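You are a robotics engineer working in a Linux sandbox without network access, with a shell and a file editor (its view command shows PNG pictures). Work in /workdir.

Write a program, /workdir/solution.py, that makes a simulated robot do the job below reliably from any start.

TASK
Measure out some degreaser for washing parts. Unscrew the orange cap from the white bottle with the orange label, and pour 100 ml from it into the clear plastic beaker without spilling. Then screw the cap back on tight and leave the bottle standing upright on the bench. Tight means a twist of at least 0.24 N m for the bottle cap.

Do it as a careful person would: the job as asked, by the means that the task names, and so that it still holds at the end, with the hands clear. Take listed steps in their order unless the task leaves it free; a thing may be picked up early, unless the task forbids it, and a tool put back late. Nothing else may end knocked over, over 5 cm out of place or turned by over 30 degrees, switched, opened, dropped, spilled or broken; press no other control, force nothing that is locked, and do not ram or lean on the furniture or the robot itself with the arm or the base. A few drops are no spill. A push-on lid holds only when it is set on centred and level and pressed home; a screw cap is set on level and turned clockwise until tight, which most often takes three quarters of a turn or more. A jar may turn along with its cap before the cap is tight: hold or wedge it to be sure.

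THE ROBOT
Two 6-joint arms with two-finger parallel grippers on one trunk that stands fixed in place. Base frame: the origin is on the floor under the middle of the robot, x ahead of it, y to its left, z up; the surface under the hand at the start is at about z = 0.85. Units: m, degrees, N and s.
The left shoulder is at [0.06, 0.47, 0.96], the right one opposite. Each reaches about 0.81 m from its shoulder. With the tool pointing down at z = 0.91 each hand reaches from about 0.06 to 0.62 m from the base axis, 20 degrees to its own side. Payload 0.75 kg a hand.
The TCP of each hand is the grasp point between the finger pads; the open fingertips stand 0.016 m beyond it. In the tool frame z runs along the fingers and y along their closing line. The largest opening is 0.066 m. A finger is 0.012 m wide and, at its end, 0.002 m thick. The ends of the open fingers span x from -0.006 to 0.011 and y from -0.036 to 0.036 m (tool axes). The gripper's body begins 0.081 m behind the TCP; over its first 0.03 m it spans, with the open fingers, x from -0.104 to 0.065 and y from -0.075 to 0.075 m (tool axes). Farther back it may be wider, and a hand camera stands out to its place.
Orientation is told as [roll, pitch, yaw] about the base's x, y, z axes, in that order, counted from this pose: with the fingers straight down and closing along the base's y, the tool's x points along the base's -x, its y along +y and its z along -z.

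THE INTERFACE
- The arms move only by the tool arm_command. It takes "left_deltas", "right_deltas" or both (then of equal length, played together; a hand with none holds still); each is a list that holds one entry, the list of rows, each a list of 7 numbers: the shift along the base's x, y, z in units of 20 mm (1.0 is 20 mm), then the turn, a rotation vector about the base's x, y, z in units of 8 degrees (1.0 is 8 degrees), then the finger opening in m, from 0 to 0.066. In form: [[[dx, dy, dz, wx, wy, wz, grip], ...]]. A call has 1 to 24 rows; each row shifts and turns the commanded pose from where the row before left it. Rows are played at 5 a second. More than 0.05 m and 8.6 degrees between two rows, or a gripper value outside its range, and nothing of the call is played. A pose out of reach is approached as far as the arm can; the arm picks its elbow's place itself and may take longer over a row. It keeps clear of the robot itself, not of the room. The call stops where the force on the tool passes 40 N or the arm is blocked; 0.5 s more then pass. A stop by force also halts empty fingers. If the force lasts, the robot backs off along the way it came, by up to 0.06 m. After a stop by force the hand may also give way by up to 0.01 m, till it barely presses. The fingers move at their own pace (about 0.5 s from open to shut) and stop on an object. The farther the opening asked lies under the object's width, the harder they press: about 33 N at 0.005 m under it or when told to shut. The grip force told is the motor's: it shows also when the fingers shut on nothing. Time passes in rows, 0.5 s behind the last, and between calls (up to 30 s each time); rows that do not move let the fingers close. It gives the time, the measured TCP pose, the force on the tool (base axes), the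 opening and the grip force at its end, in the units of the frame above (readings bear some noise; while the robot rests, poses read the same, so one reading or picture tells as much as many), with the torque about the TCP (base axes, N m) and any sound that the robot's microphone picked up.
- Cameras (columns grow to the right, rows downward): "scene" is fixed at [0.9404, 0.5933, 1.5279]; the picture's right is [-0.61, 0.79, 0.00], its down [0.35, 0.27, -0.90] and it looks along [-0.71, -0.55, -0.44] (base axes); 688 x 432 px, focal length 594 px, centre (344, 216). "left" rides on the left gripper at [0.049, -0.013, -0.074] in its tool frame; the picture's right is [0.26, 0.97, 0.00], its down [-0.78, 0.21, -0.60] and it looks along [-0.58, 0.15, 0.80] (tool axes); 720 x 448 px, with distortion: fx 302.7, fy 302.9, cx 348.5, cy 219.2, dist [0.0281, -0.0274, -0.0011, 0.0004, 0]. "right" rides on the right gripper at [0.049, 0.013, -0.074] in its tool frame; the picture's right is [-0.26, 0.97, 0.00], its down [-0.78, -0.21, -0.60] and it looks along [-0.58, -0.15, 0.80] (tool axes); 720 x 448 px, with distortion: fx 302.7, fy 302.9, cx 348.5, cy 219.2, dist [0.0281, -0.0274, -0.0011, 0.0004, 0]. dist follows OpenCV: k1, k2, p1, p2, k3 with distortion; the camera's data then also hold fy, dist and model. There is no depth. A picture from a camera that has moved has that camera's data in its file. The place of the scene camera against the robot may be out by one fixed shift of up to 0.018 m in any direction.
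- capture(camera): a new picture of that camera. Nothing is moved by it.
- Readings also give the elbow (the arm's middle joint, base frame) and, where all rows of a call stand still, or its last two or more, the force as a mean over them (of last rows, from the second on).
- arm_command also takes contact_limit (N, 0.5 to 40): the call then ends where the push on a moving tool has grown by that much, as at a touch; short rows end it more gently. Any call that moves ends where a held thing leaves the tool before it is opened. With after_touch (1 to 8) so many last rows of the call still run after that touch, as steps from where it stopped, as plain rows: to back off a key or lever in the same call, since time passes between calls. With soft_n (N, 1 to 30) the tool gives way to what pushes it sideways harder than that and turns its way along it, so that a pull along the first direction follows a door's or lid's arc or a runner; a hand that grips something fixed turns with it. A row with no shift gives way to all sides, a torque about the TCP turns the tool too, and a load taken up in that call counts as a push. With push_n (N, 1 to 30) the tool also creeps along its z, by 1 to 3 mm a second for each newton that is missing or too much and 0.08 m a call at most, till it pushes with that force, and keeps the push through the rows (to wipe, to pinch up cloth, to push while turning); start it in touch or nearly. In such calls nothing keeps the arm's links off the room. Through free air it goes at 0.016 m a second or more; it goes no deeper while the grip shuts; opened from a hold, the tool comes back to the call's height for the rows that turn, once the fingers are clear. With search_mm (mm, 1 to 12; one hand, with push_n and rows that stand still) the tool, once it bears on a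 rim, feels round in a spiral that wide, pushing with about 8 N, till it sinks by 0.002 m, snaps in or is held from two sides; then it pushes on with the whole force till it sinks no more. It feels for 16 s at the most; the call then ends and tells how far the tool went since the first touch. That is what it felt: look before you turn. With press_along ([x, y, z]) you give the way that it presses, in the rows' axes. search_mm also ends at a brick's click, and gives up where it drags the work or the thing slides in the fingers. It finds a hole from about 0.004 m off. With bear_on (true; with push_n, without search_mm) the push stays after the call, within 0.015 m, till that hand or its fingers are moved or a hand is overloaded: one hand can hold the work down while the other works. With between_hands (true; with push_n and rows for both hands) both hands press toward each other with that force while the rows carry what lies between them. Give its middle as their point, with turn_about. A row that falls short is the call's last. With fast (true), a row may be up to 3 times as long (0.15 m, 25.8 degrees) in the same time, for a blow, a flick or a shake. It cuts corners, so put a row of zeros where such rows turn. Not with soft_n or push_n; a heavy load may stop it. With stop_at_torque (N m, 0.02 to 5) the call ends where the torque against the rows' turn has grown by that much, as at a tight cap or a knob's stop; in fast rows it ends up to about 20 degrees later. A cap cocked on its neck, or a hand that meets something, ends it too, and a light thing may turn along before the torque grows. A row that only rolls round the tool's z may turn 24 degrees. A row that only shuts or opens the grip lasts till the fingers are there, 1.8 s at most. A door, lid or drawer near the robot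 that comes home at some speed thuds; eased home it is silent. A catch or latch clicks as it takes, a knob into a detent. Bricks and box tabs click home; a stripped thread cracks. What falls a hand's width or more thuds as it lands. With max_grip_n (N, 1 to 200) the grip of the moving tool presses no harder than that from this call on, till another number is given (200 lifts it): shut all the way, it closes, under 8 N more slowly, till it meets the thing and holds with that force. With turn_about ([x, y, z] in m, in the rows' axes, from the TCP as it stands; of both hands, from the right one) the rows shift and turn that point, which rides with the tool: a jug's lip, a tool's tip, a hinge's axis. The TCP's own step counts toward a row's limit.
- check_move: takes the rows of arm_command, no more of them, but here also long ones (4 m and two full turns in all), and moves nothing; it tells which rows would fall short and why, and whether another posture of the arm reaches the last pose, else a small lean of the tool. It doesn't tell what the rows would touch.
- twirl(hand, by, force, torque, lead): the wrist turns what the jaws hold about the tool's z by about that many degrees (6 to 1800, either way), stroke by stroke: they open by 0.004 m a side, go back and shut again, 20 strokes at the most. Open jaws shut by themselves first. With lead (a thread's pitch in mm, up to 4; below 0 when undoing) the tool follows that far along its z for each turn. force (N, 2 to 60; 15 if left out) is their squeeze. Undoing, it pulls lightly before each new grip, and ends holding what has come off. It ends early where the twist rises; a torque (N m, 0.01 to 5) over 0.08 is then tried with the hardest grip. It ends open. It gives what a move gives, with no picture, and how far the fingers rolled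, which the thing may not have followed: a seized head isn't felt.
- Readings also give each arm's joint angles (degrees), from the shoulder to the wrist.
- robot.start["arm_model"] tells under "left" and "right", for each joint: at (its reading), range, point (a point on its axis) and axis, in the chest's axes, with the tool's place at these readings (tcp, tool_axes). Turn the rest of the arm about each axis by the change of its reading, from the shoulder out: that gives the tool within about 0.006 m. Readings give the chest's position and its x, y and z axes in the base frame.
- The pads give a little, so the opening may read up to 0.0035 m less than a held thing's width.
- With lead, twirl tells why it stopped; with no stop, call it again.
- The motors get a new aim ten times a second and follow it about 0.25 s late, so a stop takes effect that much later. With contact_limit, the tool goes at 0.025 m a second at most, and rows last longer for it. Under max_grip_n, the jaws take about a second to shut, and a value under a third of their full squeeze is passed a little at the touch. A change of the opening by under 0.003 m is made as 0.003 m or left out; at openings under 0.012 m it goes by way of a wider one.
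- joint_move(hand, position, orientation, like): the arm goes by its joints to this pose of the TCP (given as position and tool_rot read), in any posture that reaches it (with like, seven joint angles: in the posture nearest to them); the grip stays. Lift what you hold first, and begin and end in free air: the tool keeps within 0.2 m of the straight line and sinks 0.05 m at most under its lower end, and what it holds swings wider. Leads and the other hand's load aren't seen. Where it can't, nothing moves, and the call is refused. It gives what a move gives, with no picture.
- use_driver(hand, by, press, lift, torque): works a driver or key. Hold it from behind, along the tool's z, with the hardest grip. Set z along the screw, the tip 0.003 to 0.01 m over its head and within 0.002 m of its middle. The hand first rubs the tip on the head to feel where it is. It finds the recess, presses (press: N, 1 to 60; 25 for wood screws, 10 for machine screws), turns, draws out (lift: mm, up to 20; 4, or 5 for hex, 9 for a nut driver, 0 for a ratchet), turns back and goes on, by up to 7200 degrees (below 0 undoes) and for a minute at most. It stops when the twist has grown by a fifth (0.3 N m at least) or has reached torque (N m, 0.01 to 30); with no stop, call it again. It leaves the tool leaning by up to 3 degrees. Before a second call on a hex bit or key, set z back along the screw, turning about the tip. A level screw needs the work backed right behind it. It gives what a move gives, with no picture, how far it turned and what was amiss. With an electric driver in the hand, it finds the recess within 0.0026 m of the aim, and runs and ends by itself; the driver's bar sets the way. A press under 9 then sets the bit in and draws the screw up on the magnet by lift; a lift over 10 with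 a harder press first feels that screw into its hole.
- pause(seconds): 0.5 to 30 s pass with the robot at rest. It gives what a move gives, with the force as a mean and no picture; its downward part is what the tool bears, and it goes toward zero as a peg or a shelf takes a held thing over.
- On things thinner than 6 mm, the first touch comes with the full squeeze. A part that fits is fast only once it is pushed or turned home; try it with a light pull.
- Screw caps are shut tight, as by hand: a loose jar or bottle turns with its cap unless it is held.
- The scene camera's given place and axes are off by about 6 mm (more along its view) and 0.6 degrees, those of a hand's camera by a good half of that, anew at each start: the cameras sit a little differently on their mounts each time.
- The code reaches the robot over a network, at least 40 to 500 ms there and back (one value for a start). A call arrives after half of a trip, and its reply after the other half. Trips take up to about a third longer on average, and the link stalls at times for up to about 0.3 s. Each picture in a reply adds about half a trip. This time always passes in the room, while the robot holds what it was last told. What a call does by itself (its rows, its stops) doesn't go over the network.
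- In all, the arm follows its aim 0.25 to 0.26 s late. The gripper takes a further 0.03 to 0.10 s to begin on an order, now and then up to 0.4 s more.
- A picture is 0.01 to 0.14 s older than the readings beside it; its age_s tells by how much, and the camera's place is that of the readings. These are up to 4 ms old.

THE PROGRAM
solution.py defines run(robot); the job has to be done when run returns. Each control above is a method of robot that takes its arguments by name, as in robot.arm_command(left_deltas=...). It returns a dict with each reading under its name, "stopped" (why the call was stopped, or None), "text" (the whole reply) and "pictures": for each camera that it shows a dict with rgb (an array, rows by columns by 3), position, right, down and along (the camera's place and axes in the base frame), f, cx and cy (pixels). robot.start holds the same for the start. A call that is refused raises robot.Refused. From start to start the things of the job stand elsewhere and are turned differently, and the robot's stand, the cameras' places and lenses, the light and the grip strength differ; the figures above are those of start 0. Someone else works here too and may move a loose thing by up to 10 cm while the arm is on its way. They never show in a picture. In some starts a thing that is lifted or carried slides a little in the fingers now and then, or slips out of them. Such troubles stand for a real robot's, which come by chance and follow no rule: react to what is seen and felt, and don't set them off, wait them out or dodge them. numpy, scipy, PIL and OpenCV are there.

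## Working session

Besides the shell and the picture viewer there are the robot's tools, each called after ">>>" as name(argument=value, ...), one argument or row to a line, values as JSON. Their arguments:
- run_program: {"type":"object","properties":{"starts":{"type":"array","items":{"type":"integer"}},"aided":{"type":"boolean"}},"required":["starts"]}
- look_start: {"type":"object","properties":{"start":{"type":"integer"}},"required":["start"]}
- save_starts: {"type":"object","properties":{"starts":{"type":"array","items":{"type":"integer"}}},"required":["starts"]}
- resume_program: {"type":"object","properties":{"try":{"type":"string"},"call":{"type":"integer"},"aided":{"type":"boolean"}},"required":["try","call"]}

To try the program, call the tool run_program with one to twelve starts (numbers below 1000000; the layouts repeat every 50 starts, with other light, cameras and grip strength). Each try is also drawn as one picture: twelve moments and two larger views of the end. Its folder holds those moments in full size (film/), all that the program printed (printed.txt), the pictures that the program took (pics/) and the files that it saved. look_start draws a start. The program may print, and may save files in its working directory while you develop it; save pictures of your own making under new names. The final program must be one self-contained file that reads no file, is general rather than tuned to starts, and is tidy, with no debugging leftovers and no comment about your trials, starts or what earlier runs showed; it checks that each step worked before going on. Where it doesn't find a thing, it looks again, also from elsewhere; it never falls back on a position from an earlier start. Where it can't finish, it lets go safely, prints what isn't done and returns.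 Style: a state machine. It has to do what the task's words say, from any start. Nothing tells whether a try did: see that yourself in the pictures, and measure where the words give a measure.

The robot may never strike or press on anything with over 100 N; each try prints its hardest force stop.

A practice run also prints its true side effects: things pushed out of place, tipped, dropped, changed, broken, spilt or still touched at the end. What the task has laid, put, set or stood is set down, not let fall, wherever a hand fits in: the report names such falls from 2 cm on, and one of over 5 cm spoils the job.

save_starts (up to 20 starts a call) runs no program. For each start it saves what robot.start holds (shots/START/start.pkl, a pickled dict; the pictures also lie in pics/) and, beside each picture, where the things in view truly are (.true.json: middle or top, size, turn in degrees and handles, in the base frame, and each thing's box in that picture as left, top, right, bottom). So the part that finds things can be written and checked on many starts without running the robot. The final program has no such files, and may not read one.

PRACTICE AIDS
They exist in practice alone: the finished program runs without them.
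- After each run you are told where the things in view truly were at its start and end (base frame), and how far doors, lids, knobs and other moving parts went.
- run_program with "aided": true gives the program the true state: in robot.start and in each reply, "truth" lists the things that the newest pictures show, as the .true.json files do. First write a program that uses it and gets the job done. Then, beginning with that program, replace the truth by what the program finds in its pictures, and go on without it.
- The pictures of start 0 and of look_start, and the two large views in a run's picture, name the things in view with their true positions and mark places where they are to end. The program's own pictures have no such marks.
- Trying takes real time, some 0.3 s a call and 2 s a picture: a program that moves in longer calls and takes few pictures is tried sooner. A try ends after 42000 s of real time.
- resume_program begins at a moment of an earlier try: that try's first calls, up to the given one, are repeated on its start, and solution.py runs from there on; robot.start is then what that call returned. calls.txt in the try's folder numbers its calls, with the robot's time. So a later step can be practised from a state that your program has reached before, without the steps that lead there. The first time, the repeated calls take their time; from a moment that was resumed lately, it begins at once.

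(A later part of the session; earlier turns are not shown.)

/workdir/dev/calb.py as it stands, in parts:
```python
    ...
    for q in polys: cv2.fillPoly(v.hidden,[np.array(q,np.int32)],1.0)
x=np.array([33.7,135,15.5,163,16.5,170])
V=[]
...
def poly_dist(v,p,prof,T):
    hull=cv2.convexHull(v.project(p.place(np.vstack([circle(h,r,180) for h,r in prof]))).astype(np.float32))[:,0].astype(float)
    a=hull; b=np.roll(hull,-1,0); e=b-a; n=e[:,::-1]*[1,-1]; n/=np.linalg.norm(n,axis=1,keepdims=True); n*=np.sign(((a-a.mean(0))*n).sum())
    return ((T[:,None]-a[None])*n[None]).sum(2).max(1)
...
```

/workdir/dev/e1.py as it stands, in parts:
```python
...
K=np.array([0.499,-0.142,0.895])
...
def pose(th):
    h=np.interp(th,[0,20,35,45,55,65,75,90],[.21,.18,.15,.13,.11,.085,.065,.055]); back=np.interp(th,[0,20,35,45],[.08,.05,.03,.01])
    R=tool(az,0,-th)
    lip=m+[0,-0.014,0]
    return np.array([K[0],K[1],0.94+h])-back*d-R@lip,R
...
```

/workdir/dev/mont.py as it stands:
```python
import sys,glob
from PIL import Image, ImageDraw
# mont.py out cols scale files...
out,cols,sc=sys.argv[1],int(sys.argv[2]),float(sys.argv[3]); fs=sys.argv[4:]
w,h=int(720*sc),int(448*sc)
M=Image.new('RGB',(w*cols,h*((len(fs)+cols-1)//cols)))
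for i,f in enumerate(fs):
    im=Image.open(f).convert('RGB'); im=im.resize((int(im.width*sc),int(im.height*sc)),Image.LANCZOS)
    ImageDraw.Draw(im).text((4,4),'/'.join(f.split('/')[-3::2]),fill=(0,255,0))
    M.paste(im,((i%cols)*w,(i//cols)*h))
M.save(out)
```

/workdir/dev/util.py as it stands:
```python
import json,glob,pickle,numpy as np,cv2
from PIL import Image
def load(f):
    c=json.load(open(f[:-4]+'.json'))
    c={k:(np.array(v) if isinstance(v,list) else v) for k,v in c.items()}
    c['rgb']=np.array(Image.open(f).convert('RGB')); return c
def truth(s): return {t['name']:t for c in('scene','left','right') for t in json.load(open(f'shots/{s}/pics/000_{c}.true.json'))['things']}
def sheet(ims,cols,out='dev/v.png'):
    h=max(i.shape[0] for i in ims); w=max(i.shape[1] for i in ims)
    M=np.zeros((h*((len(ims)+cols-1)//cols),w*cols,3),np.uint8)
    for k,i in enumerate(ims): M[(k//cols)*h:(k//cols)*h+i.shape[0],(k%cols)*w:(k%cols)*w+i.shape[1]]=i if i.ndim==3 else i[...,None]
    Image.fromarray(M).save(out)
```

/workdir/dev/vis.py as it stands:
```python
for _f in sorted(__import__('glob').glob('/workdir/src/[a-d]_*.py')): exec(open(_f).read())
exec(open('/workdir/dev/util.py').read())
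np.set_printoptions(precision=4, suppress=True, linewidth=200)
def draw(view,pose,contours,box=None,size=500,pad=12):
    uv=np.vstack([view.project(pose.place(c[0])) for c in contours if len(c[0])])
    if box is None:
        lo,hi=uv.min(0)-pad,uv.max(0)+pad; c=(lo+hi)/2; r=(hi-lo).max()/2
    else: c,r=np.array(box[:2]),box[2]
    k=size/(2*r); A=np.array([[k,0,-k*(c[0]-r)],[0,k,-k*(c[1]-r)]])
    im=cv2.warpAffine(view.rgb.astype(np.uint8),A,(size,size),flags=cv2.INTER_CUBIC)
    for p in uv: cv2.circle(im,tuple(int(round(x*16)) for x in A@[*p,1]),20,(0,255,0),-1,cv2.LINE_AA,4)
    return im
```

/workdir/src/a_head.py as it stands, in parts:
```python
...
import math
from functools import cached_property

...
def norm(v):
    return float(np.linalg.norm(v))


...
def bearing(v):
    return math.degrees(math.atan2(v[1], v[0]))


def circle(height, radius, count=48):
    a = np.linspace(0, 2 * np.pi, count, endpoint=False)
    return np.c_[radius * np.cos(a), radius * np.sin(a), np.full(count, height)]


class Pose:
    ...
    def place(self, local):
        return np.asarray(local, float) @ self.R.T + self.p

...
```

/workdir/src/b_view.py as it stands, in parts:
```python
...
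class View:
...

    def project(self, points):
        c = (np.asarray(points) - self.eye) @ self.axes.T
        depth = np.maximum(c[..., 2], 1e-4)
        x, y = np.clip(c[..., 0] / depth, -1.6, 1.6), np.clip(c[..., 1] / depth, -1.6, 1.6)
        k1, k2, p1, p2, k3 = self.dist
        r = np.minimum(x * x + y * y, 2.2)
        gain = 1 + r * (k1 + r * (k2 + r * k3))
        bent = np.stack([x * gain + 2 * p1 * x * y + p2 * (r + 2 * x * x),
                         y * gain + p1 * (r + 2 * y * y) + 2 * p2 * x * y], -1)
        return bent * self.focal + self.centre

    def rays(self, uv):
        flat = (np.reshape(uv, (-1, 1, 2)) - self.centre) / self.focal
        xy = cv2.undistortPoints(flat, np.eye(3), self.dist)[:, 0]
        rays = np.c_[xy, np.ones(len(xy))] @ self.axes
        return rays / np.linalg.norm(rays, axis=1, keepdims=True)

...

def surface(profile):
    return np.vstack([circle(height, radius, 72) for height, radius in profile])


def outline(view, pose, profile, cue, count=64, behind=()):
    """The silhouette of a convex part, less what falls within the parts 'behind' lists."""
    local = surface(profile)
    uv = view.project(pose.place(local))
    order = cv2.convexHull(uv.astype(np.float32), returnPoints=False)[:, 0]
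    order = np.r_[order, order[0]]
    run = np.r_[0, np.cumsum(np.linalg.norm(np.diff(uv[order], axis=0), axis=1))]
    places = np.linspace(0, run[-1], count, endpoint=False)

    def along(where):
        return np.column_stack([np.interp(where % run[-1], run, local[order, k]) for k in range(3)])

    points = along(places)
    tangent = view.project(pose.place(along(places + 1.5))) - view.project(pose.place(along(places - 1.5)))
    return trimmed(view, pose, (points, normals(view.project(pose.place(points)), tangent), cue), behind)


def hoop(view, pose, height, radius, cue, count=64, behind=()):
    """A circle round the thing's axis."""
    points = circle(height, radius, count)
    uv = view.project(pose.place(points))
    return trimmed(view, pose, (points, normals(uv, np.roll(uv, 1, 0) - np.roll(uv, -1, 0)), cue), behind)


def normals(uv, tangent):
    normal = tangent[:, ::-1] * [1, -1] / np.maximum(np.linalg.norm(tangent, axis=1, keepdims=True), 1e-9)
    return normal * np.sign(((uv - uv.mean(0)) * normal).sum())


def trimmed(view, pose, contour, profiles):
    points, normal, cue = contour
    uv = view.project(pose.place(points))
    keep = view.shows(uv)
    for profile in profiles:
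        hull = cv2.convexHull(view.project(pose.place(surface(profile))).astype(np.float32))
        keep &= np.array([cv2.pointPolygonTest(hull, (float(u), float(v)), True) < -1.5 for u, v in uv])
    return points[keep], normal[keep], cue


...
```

View /workdir/dev/v.png

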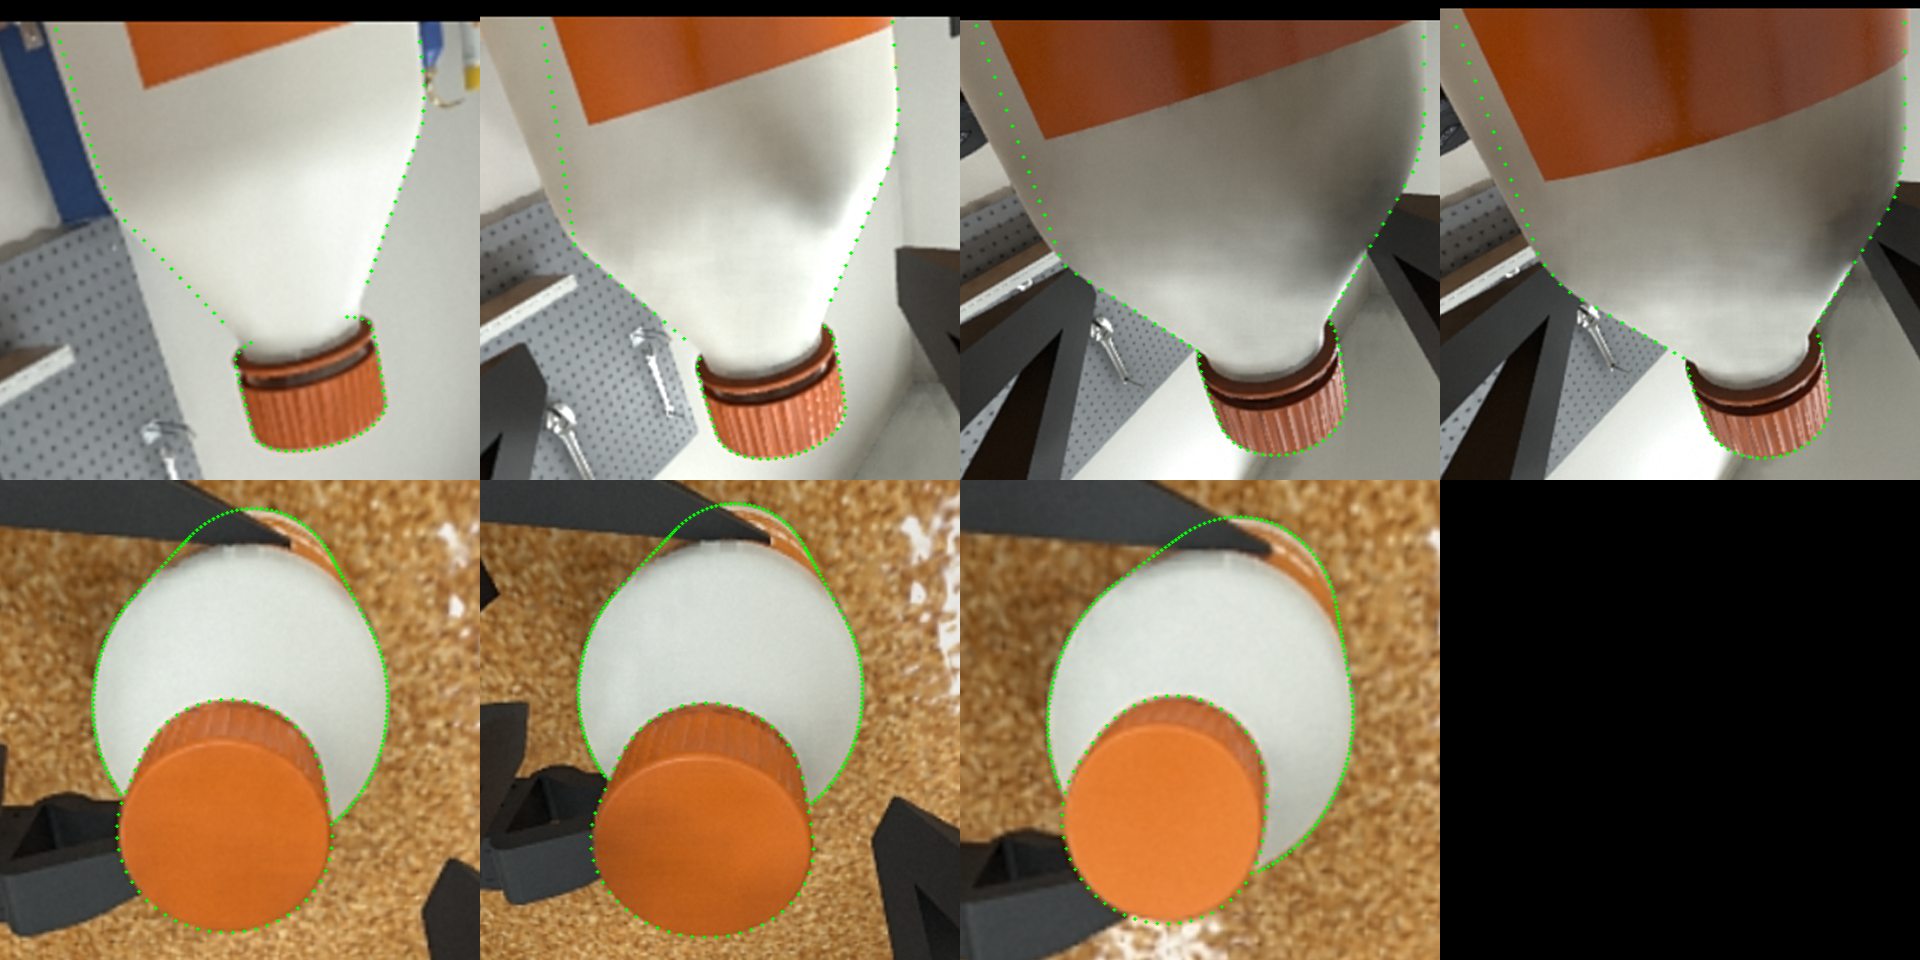

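```bash
cd /workdir && python - <<'E'
import re
s=open('src/b_view.py').read()
s=s.replace('''    def project(self, points):
        c = (np.asarray(points) - self.eye) @ self.axes.T
        depth = np.maximum(c[..., 2], 1e-4)
        x, y = np.clip(c[..., 0] / depth, -1.6, 1.6), np.clip(c[..., 1] / depth, -1.6, 1.6)
        k1, k2, p1, p2, k3 = self.dist
''','''    def pinhole(self, points):
        c = (np.asarray(points) - self.eye) @ self.axes.T
        return c[..., :2] / np.maximum(c[..., 2:], 1e-3)

    def project(self, points):
        xy = self.pinhole(points)
        x, y = np.moveaxis(xy / np.maximum(np.linalg.norm(xy, axis=-1, keepdims=True) / 4, 1), -1, 0)
        k1, k2, p1, p2, k3 = self.dist
''')
a=s.index('def surface(profile)'); b=s.index('def hoop(')
s=s[:a]+'''@cache
def surface(profile):
    heights, radii = np.array(profile).T
    levels = np.union1d(heights, np.arange(heights[0], heights[-1], 0.012))
    return np.vstack([circle(level, np.interp(level, heights, radii), 72) for level in levels])


def silhouette(view, pose, profile):
    """The corners of a convex part's outline, in order, in the thing's frame."""
    local = surface(profile)
    xy = view.pinhole(pose.place(local))
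    near = np.linalg.norm(xy, axis=1) < 2
    if near.sum() < 3:
        return local[:3]
    return local[near][cv2.convexHull((xy[near] * 1000).astype(np.float32), returnPoints=False)[:, 0]]


def outline(view, pose, profile, cue, count=64, behind=()):
    """The outline of a convex part, less what falls within the parts that 'behind' lists."""
    corners = silhouette(view, pose, profile)
    corners = np.vstack([corners, corners[0]])
    run = np.r_[0, np.cumsum(np.linalg.norm(np.diff(view.project(pose.place(corners)), axis=0), axis=1))] + 1e-9
    places = np.linspace(0, run[-1], count, endpoint=False)

    def along(where):
        return np.column_stack([np.interp(where % run[-1], run, corners[:, k]) for k in range(3)])

    points = along(places)
    tangent = view.project(pose.place(along(places + 1.5))) - view.project(pose.place(along(places - 1.5)))
    return trimmed(view, pose, (points, normals(view.project(pose.place(points)), tangent), cue), behind)


'''+s[b:]
s=s.replace("hull = cv2.convexHull(view.project(pose.place(surface(profile))).astype(np.float32))","hull = view.project(pose.place(silhouette(view, pose, profile))).astype(np.float32)")
open('src/b_view.py','w').write(s)
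s=open('src/a_head.py').read()
s=s.replace('from functools import cached_property','from functools import cache, cached_property')
open('src/a_head.py','w').write(s)
s=open('dev/calb.py').read()
s=s.replace("hull=cv2.convexHull(v.project(p.place(np.vstack([circle(h,r,180) for h,r in prof]))).astype(np.float32))[:,0].astype(float)","xy=v.pinhole(p.place(np.vstack([circle(h,r,180) for h,r in prof]))); hull=cv2.convexHull((xy*303).astype(np.float32))[:,0].astype(float); T=v.pinhole(v.eye+v.rays(T))*303")
s=s.replace("x=np.array([33.7,135,15.5,163,16.5,170])","x=np.array([33.8,131.8,15.55,163,16.6,170.5])")
open('dev/calb.py','w').write(s)
E
time python dev/calb.py
```

```text
runs/005_start14/pics/004_right.png (0.8216098705711572, np.float64(-3.0), np.float64(2.0)) [0.454  0.1323 1.0279] [0.026  0.0451 0.9986]
runs/005_start14/pics/006_right.png (0.7168845577673478, np.float64(-1.0), np.float64(0.0)) [0.4546 0.1316 1.028 ] [0.0097 0.0209 0.9997]
runs/005_start14/pics/009_right.png (0.6398857436009816, np.float64(-1.0), np.float64(0.0)) [0.4546 0.131  1.0281] [-0.0034  0.015   0.9999]
runs/006_start14/pics/013_right.png (0.5883391996224722, np.float64(-1.0), np.float64(0.0)) [0.4548 0.131  1.0282] [-0.0002  0.0138  0.9999]
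runs/008_start14/pics/066_left.png (0.7168340088884815, np.float64(3.0), np.float64(-2.0)) [0.3929 0.1399 1.0284] [-0.044  -0.0427  0.9981]
runs/008_start14/pics/069_left.png (0.794059782381484, np.float64(2.0), np.float64(-2.0)) [0.392  0.139  1.0282] [-0.0455 -0.0423  0.9981]
runs/007_start14/pics/050_left.png (0.8528799777069399, np.float64(7.0), np.float64(-5.0)) [0.3907 0.1315 1.0305] [-0.0798 -0.1159  0.99  ]
[ 33.7535 131.8849  15.6245 163.0319  16.6464 170.7125]
[ 33.7556 131.8897  15.6236 163.0221  16.6511 170.7239]
[ 33.7669 131.8677  15.6444 163.0247  16.6565 170.727 ]
[ 33.7579 131.8966  15.6368 163.0151  16.6557 170.7429]
[0.454  0.1323 1.0278] [0.0265 0.0454 0.9986] [0.92, 0.82]
[0.4545 0.1315 1.0279] [0.0098 0.0207 0.9997] [1.0, 0.83]
[0.4545 0.1309 1.028 ] [-0.0035  0.0147  0.9999] [0.96, 0.9]
[0.4548 0.1309 1.028 ] [-0.0003  0.0138  0.9999] [0.93, 0.88]
[0.3929 0.1399 1.0285] [-0.0439 -0.0428  0.9981] [0.99, 0.84]
[0.392  0.139  1.0282] [-0.0449 -0.0424  0.9981] [1.0, 0.87]
[0.3907 0.1314 1.0305] [-0.0798 -0.1162  0.99  ] [0.95, 0.85]
real	0m24.962s
user	0m27.969s
sys	0m0.148s
```

View /workdir/dev/v.png

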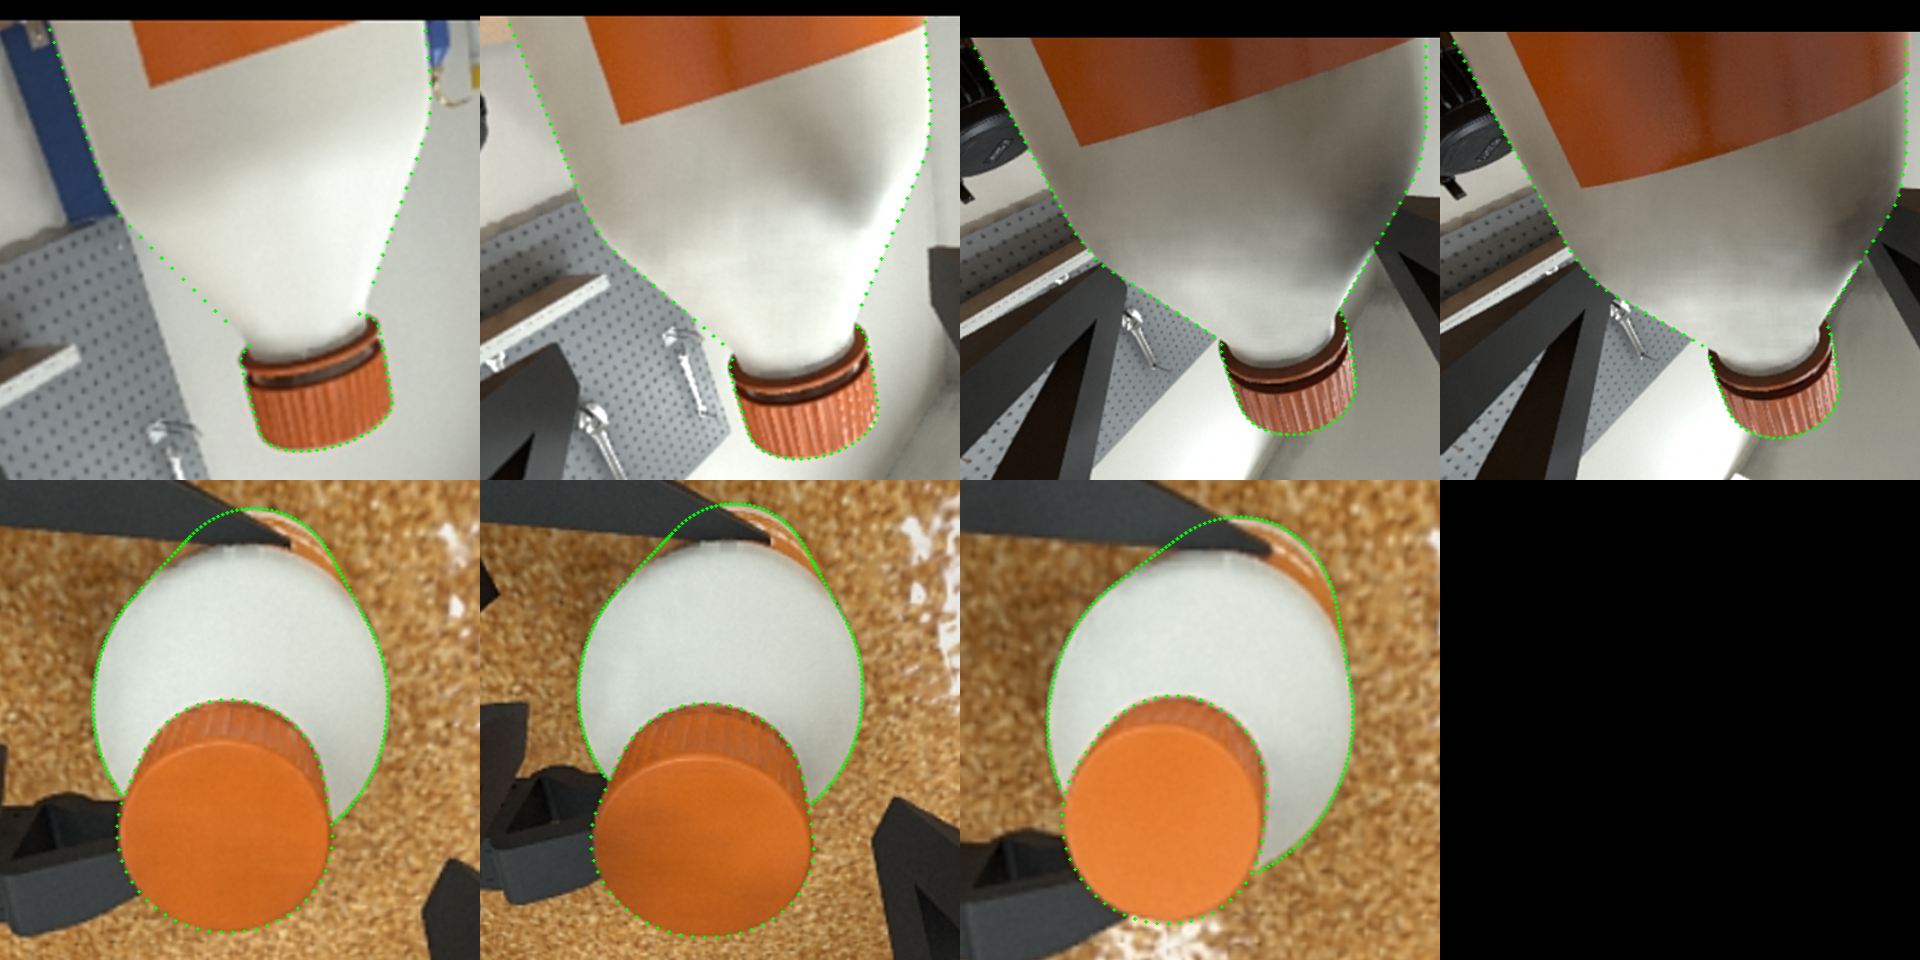

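```bash
cd /workdir && sed -i 's/^BODY = .*/BODY = ((0.0, 0.0308), (0.004, 0.0338), (0.126, 0.0338), (0.132, 0.0328), (0.163, 0.0156))/; s/^RING = .*/RING = ((0.1707, 0.0166), (0.1727, 0.0166))/' src/a_head.py && python - <<'E'
exec(open('dev/vis.py').read())
ims=[load(f'runs/013_start14/pics/{n}_left.png')['rgb'] for n in ('118','147')]
big=[cv2.resize(i[:230,200:560],None,fx=2.6,fy=2.6,interpolation=cv2.INTER_CUBIC) for i in ims]
sheet(ims+big,2)
print(json.load(open('runs/013_start14/pics/118_left.json')))
E
```

```text
{'position': [0.384, 0.0187, 1.0205], 'right': [0.6788, 0.716, -0.1628], 'down': [0.3052, -0.0734, 0.9494], 'along': [0.6679, -0.6942, -0.2683], 'f': 302.7, 'cx': 348.5, 'cy': 219.2, 'fy': 302.9, 'dist': [0.0281, -0.0274, -0.0011, 0.0004, 0], 'model': 'radial', 'age_s': 0.052}
```

View /workdir/dev/v.png

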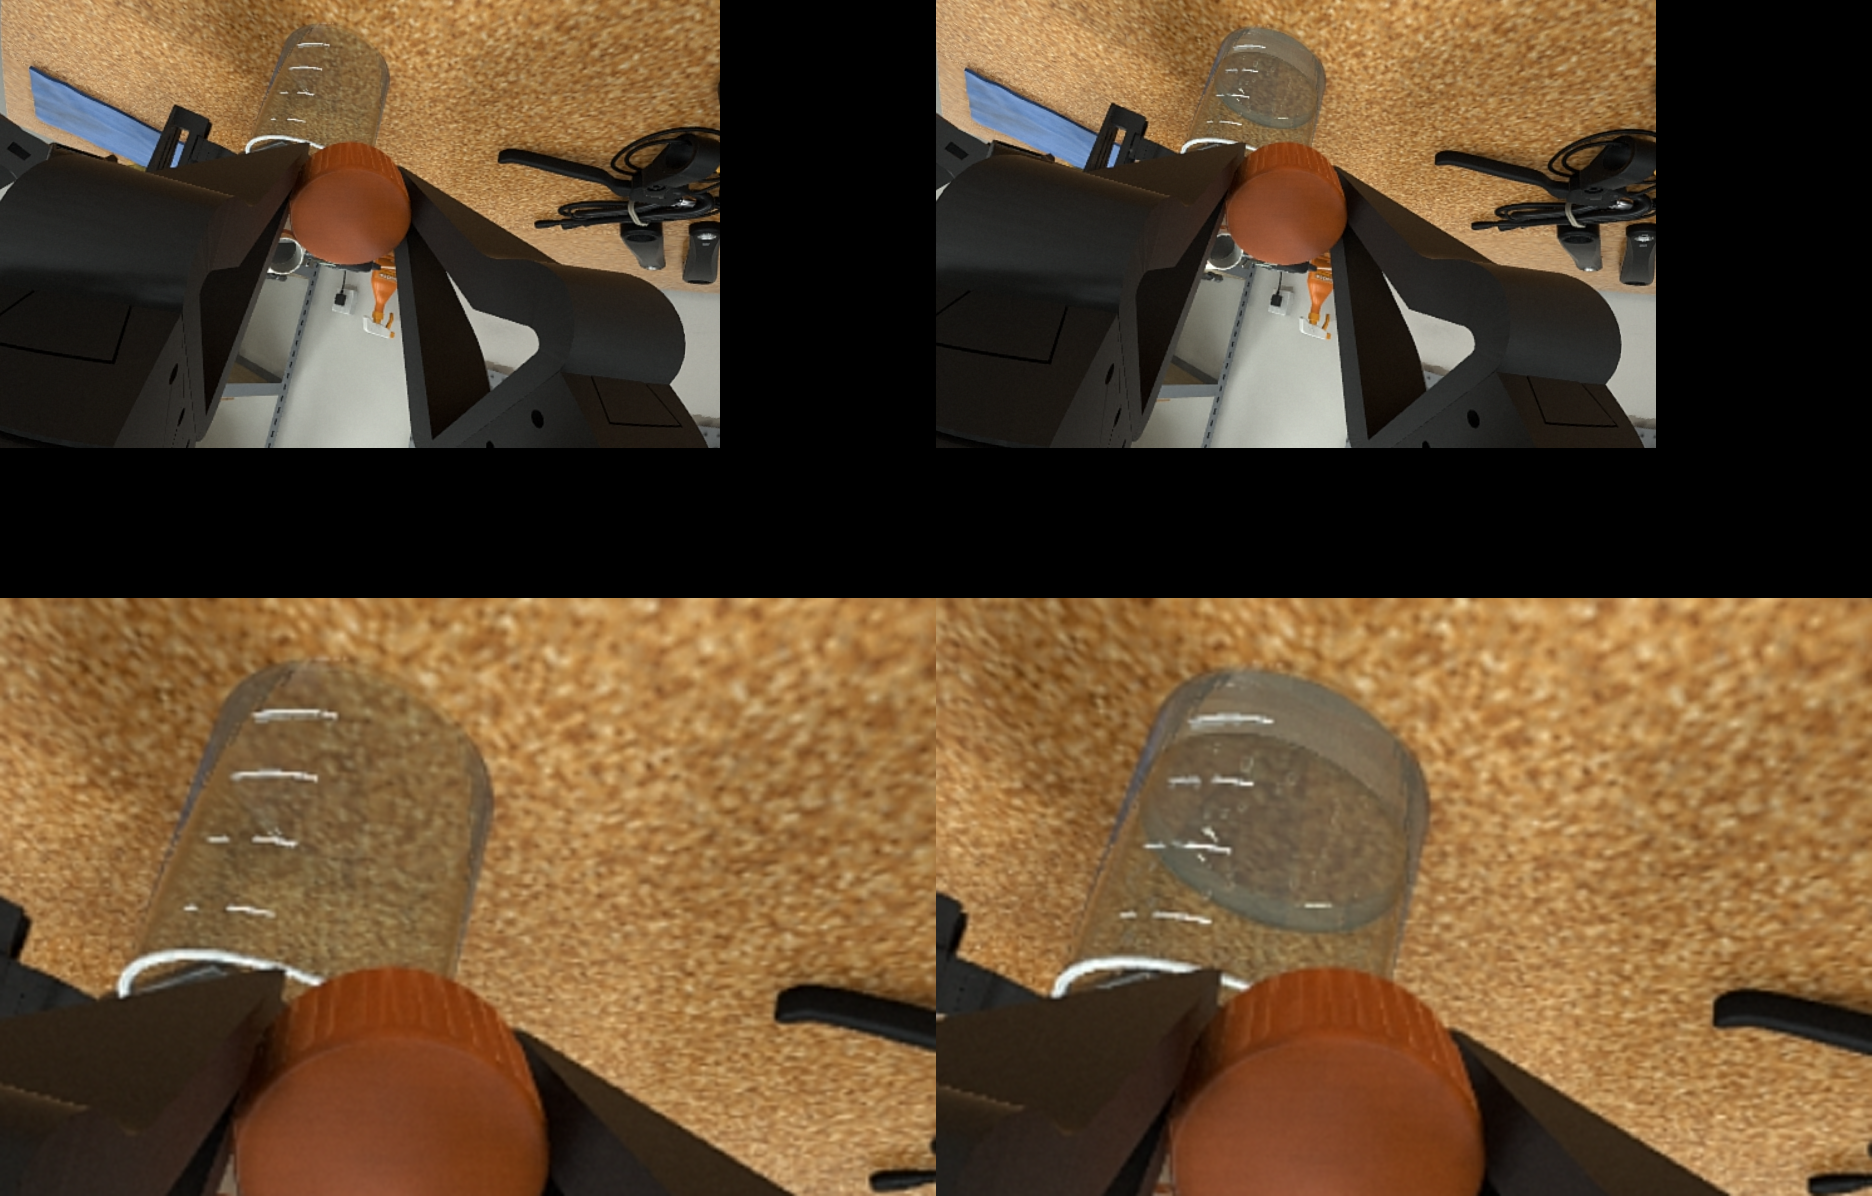

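```bash
cd /workdir && python dev/mont.py dev/v.png 2 1.2 runs/013_start14/pics/144_right.png runs/013_start14/pics/145_scene.png runs/013_start14/pics/136_left.png runs/013_start14/pics/141_left.png; cut -c1-250 runs/013_start14/printed.txt | tail -32
```

```text
tilt20 t=149.5 right p=[ 0.523  -0.2057  1.0351] err_mm=[ 0.9 -1.8 -0.2] rerr=[-0.6 -0.2 -0.1] F=[0.4, -0.7, 4.0] T=[-0.17, 0.41, 0.13] w=0.0637 gf=32.8 q=[32.7, 11.4, 0.0, 122.3, 11.6, -44.2, -29.0] stop=None
tilt35 t=151.5 right p=[ 0.5223 -0.2055  1.0121] err_mm=[-0.3 -0.3 -0.2] rerr=[ 0.4  0.1 -0.1] F=[2.0, 1.2, 4.6] T=[-0.01, 0.5, -0.02] w=0.0637 gf=32.3 q=[32.8, 14.7, 0.0, 123.4, 10.8, -48.6, -41.9] stop=None
tilt50 t=154.4 right p=[ 0.5227 -0.205   0.9932] err_mm=[ 0.5 -0.9 -1.4] rerr=[-0.4  0.1  0. ] F=[-0.7, -2.8, 3.4] T=[-0.11, 0.47, 0.12] w=0.0637 gf=32.7 q=[32.8, 17.5, 0.0, 123.8, 10.3, -51.5, -56.8] stop=None
tilt60 t=156.9 right p=[ 0.5261 -0.2128  0.982 ] err_mm=[-0.5  0.9 -0.9] rerr=[-0.2 -0.4  0.3] F=[2.5, 0.6, 3.9] T=[-0.04, 0.47, 0.1] w=0.0637 gf=32.4 q=[31.2, 19.4, 0.0, 124.3, 7.6, -54.2, -64.8] stop=None
tilt70 t=159.5 right p=[ 0.5297 -0.2227  0.9714] err_mm=[-0.4 -1.3 -1.4] rerr=[-0.4 -0.2 -0.1] F=[-4.2, -1.6, 2.1] T=[0.19, 0.2, -0.08] w=0.0637 gf=33.2 q=[29.6, 20.9, 0.0, 124.8, 6.0, -55.9, -73.8] stop=None
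   truth [('degreaser bottle', [0.542, -0.241, 0.968], 71, -155.0), ('bottle cap', [0.443, -0.035, 0.996], 40, -170.0), ('wash beaker', [0.499, -0.142, 0.895], 0, -118.0)]
tilt72 t=161.4 right p=[ 0.53   -0.2232  0.971 ] err_mm=[-0.7 -0.5 -0.4] rerr=[-0.3 -0.1  0. ] F=[-3.5, -0.1, 2.0] T=[0.33, -0.08, -0.09] w=0.0637 gf=32.7 q=[29.5, 20.9, 0.0, 124.8, 5.7, -55.8, -75.5] stop=None
[0.542, -0.241, 0.968] 72
tilt74 t=162.8 right p=[ 0.5307 -0.2239  0.9686] err_mm=[-0.6 -0.  -1.5] rerr=[-0.2 -0.2  0.1] F=[-2.3, 0.4, 4.1] T=[0.04, 0.52, -0.1] w=0.0637 gf=33.4 q=[29.3, 21.4, 0.0, 124.8, 5.3, -56.4, -77.2] stop=None
[0.543, -0.242, 0.966] 75
tilt76 t=164.3 right p=[ 0.5316 -0.2252  0.9677] err_mm=[-0.2 -0.2 -2.5] rerr=[-0.2 -0.1  0.1] F=[-2.9, 0.8, 0.0] T=[0.34, -0.18, -0.12] w=0.0637 gf=32.7 q=[29.0, 21.5, 0.0, 124.8, 4.9, -56.4, -79.0] stop=None
[0.544, -0.244, 0.966] 77
tilt78 t=165.8 right p=[ 0.5317 -0.2255  0.9673] err_mm=[-0.6  0.5 -4.3] rerr=[-0.4 -0.1  0.4] F=[-2.4, 1.3, 1.3] T=[0.12, 0.34, -0.11] w=0.0637 gf=33.1 q=[28.8, 21.5, 0.0, 124.8, 4.5, -56.3, -81.0] stop=None
[0.544, -0.244, 0.966] 79
tilt80 t=167.3 right p=[ 0.5315 -0.2254  0.967 ] err_mm=[-1.2  1.6 -6.1] rerr=[-0.4  0.1  0.4] F=[-0.2, 0.5, -3.2] T=[0.31, -0.28, 0.14] w=0.0637 gf=33.2 q=[28.8, 21.5, 0.0, 124.8, 4.4, -56.3, -82.8] stop=None
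[0.544, -0.244, 0.966] 81
tilt82 t=168.8 right p=[ 0.5313 -0.2254  0.965 ] err_mm=[-1.8  2.4 -9.6] rerr=[-0.7  0.4  0.7] F=[-1.6, 1.8, -5.8] T=[0.41, -0.21, -0.14] w=0.0637 gf=33.0 q=[28.6, 21.5, 0.0, 124.8, 3.9, -55.8, -84.6] stop=None
[0.544, -0.244, 0.965] 83
tilt84 t=170.3 right p=[ 0.5314 -0.2254  0.9644] err_mm=[ -2.    3.2 -11.8] rerr=[-0.6  0.6  0.8] F=[-0.8, 3.7, -7.3] T=[0.43, -0.18, -0.15] w=0.0637 gf=33.1 q=[28.5, 21.5, 0.0, 124.9, 3.6, -55.6, -86.4] stop=None
[0.544, -0.244, 0.965] 85
tilt86 t=171.8 right p=[ 0.5313 -0.2254  0.9629] err_mm=[ -2.5   3.9 -14.9] rerr=[-0.9  1.   1. ] F=[-1.4, 3.5, -9.7] T=[0.41, -0.2, -0.19] w=0.0637 gf=32.9 q=[28.4, 21.5, 0.0, 124.9, 3.2, -55.1, -88.2] stop=None
[0.544, -0.244, 0.964] 87
{'name': 'wash beaker', 'centre': [0.499, -0.142, 0.895], 'size': [0.086, 0.086, 0.09], 'yaw': -118.0, 'tilt': 0, 'foot_top_z': [0.85, 0.94]}
```

View /workdir/dev/v.png

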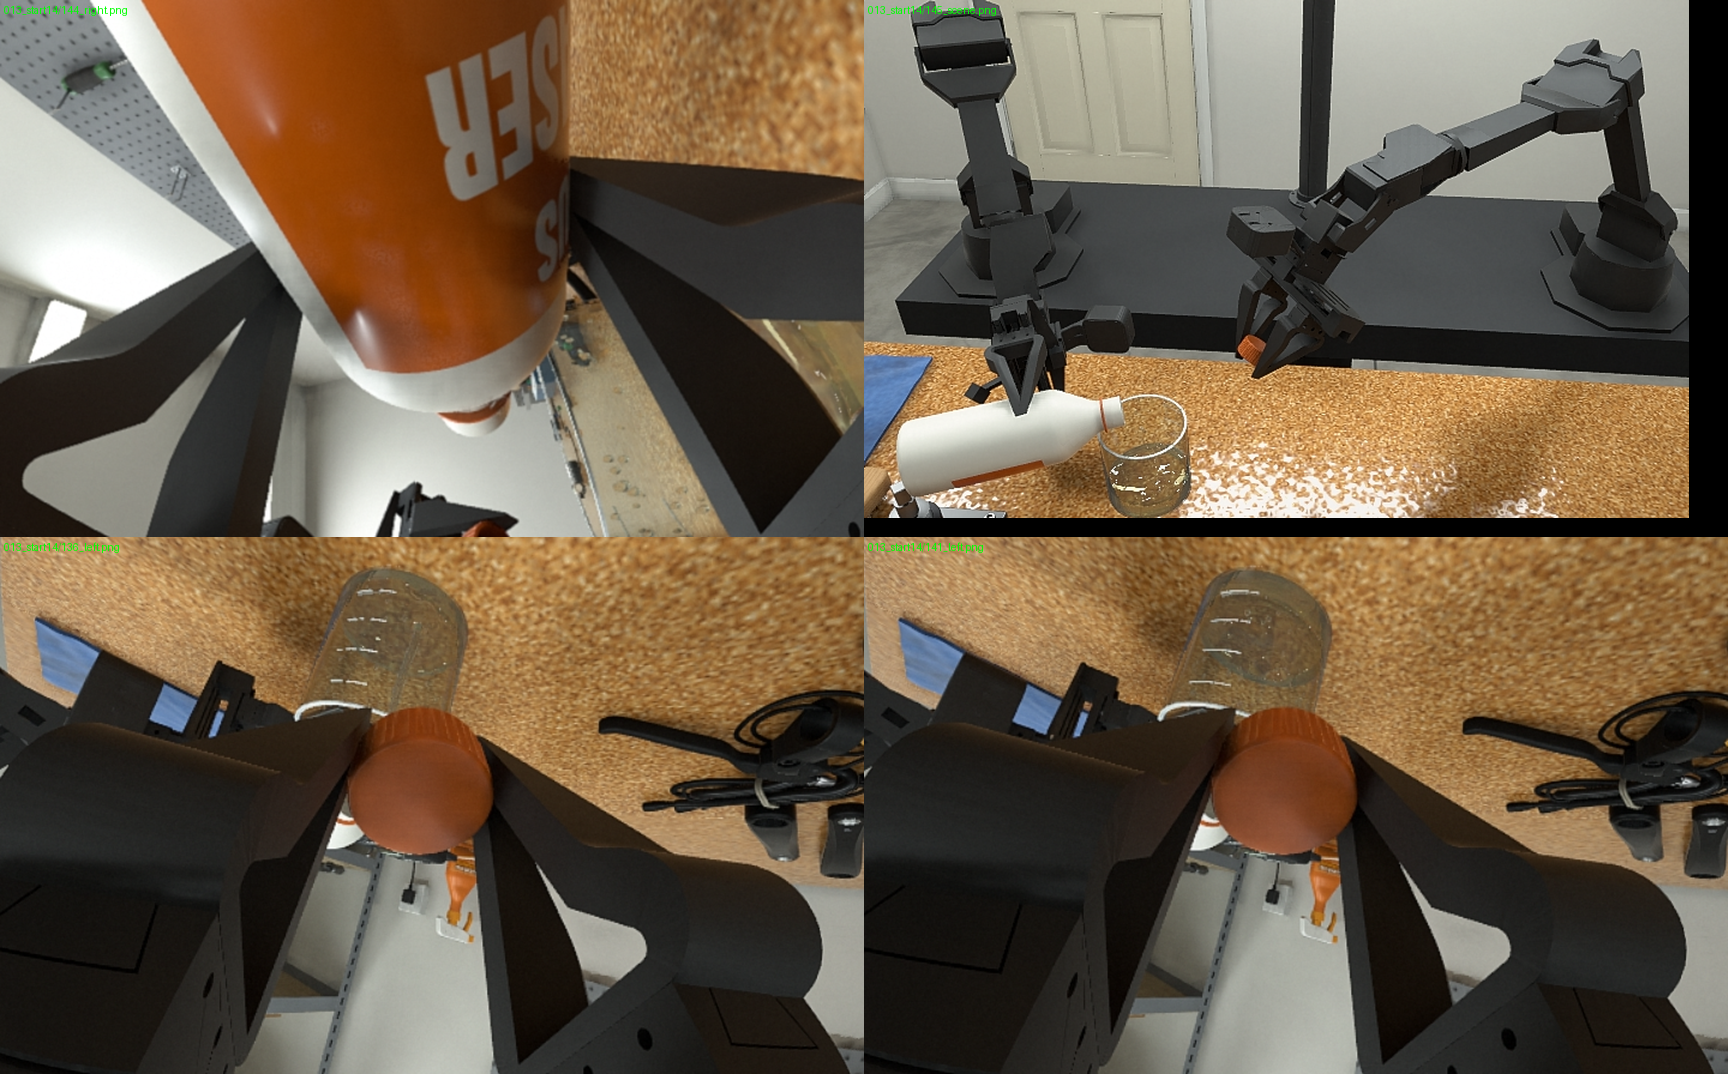

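```bash
cd /workdir
python - <<'E'
exec(open('dev/vis.py').read())
for s in range(30):
    T=truth(s); st=pickle.load(open(f'shots/{s}/start.pkl','rb'))
    B=np.array(T['degreaser bottle']['centre']) if 'degreaser bottle' in T else None; K=np.array(T['wash beaker']['centre'])
    o=[(n,t['centre'][:2],t['foot_top_z'][1]) for n,t in T.items() if n not in('degreaser bottle','bottle cap','wash beaker')]
    d=K-B
    print(s,B[:2],K[:2],'rR %.2f az %.0f rL %.2f | K: d %.2f rel %.0f rL %.2f rR %.2f'%(norm(B[:2]-[.06,-.47]),bearing(B-[.06,-.47,0]),norm(B[:2]-[.06,.47]),norm(d[:2]),(bearing(d)-bearing(B-[.06,-.47,0]))%360-180,norm(K[:2]-[.06,.47]),norm(K[:2]-[.06,-.47])),o, np.round(st['chest position'],3) if s<3 else '')
E
```

```text
0 [ 0.462 -0.044] [ 0.512 -0.183] rR 0.59 az 47 rL 0.65 | K: d 0.15 rel 63 rL 0.79 rR 0.54 [('test lead plug', [0.591, 0.516], 0.861), ('lock ring', [0.6, -0.38], 0.906)] [-0.    0.    0.96]Traceback (most recent call last):
  File "<stdin>", line 5, in <module>
KeyError: 'foot_top_z'
```

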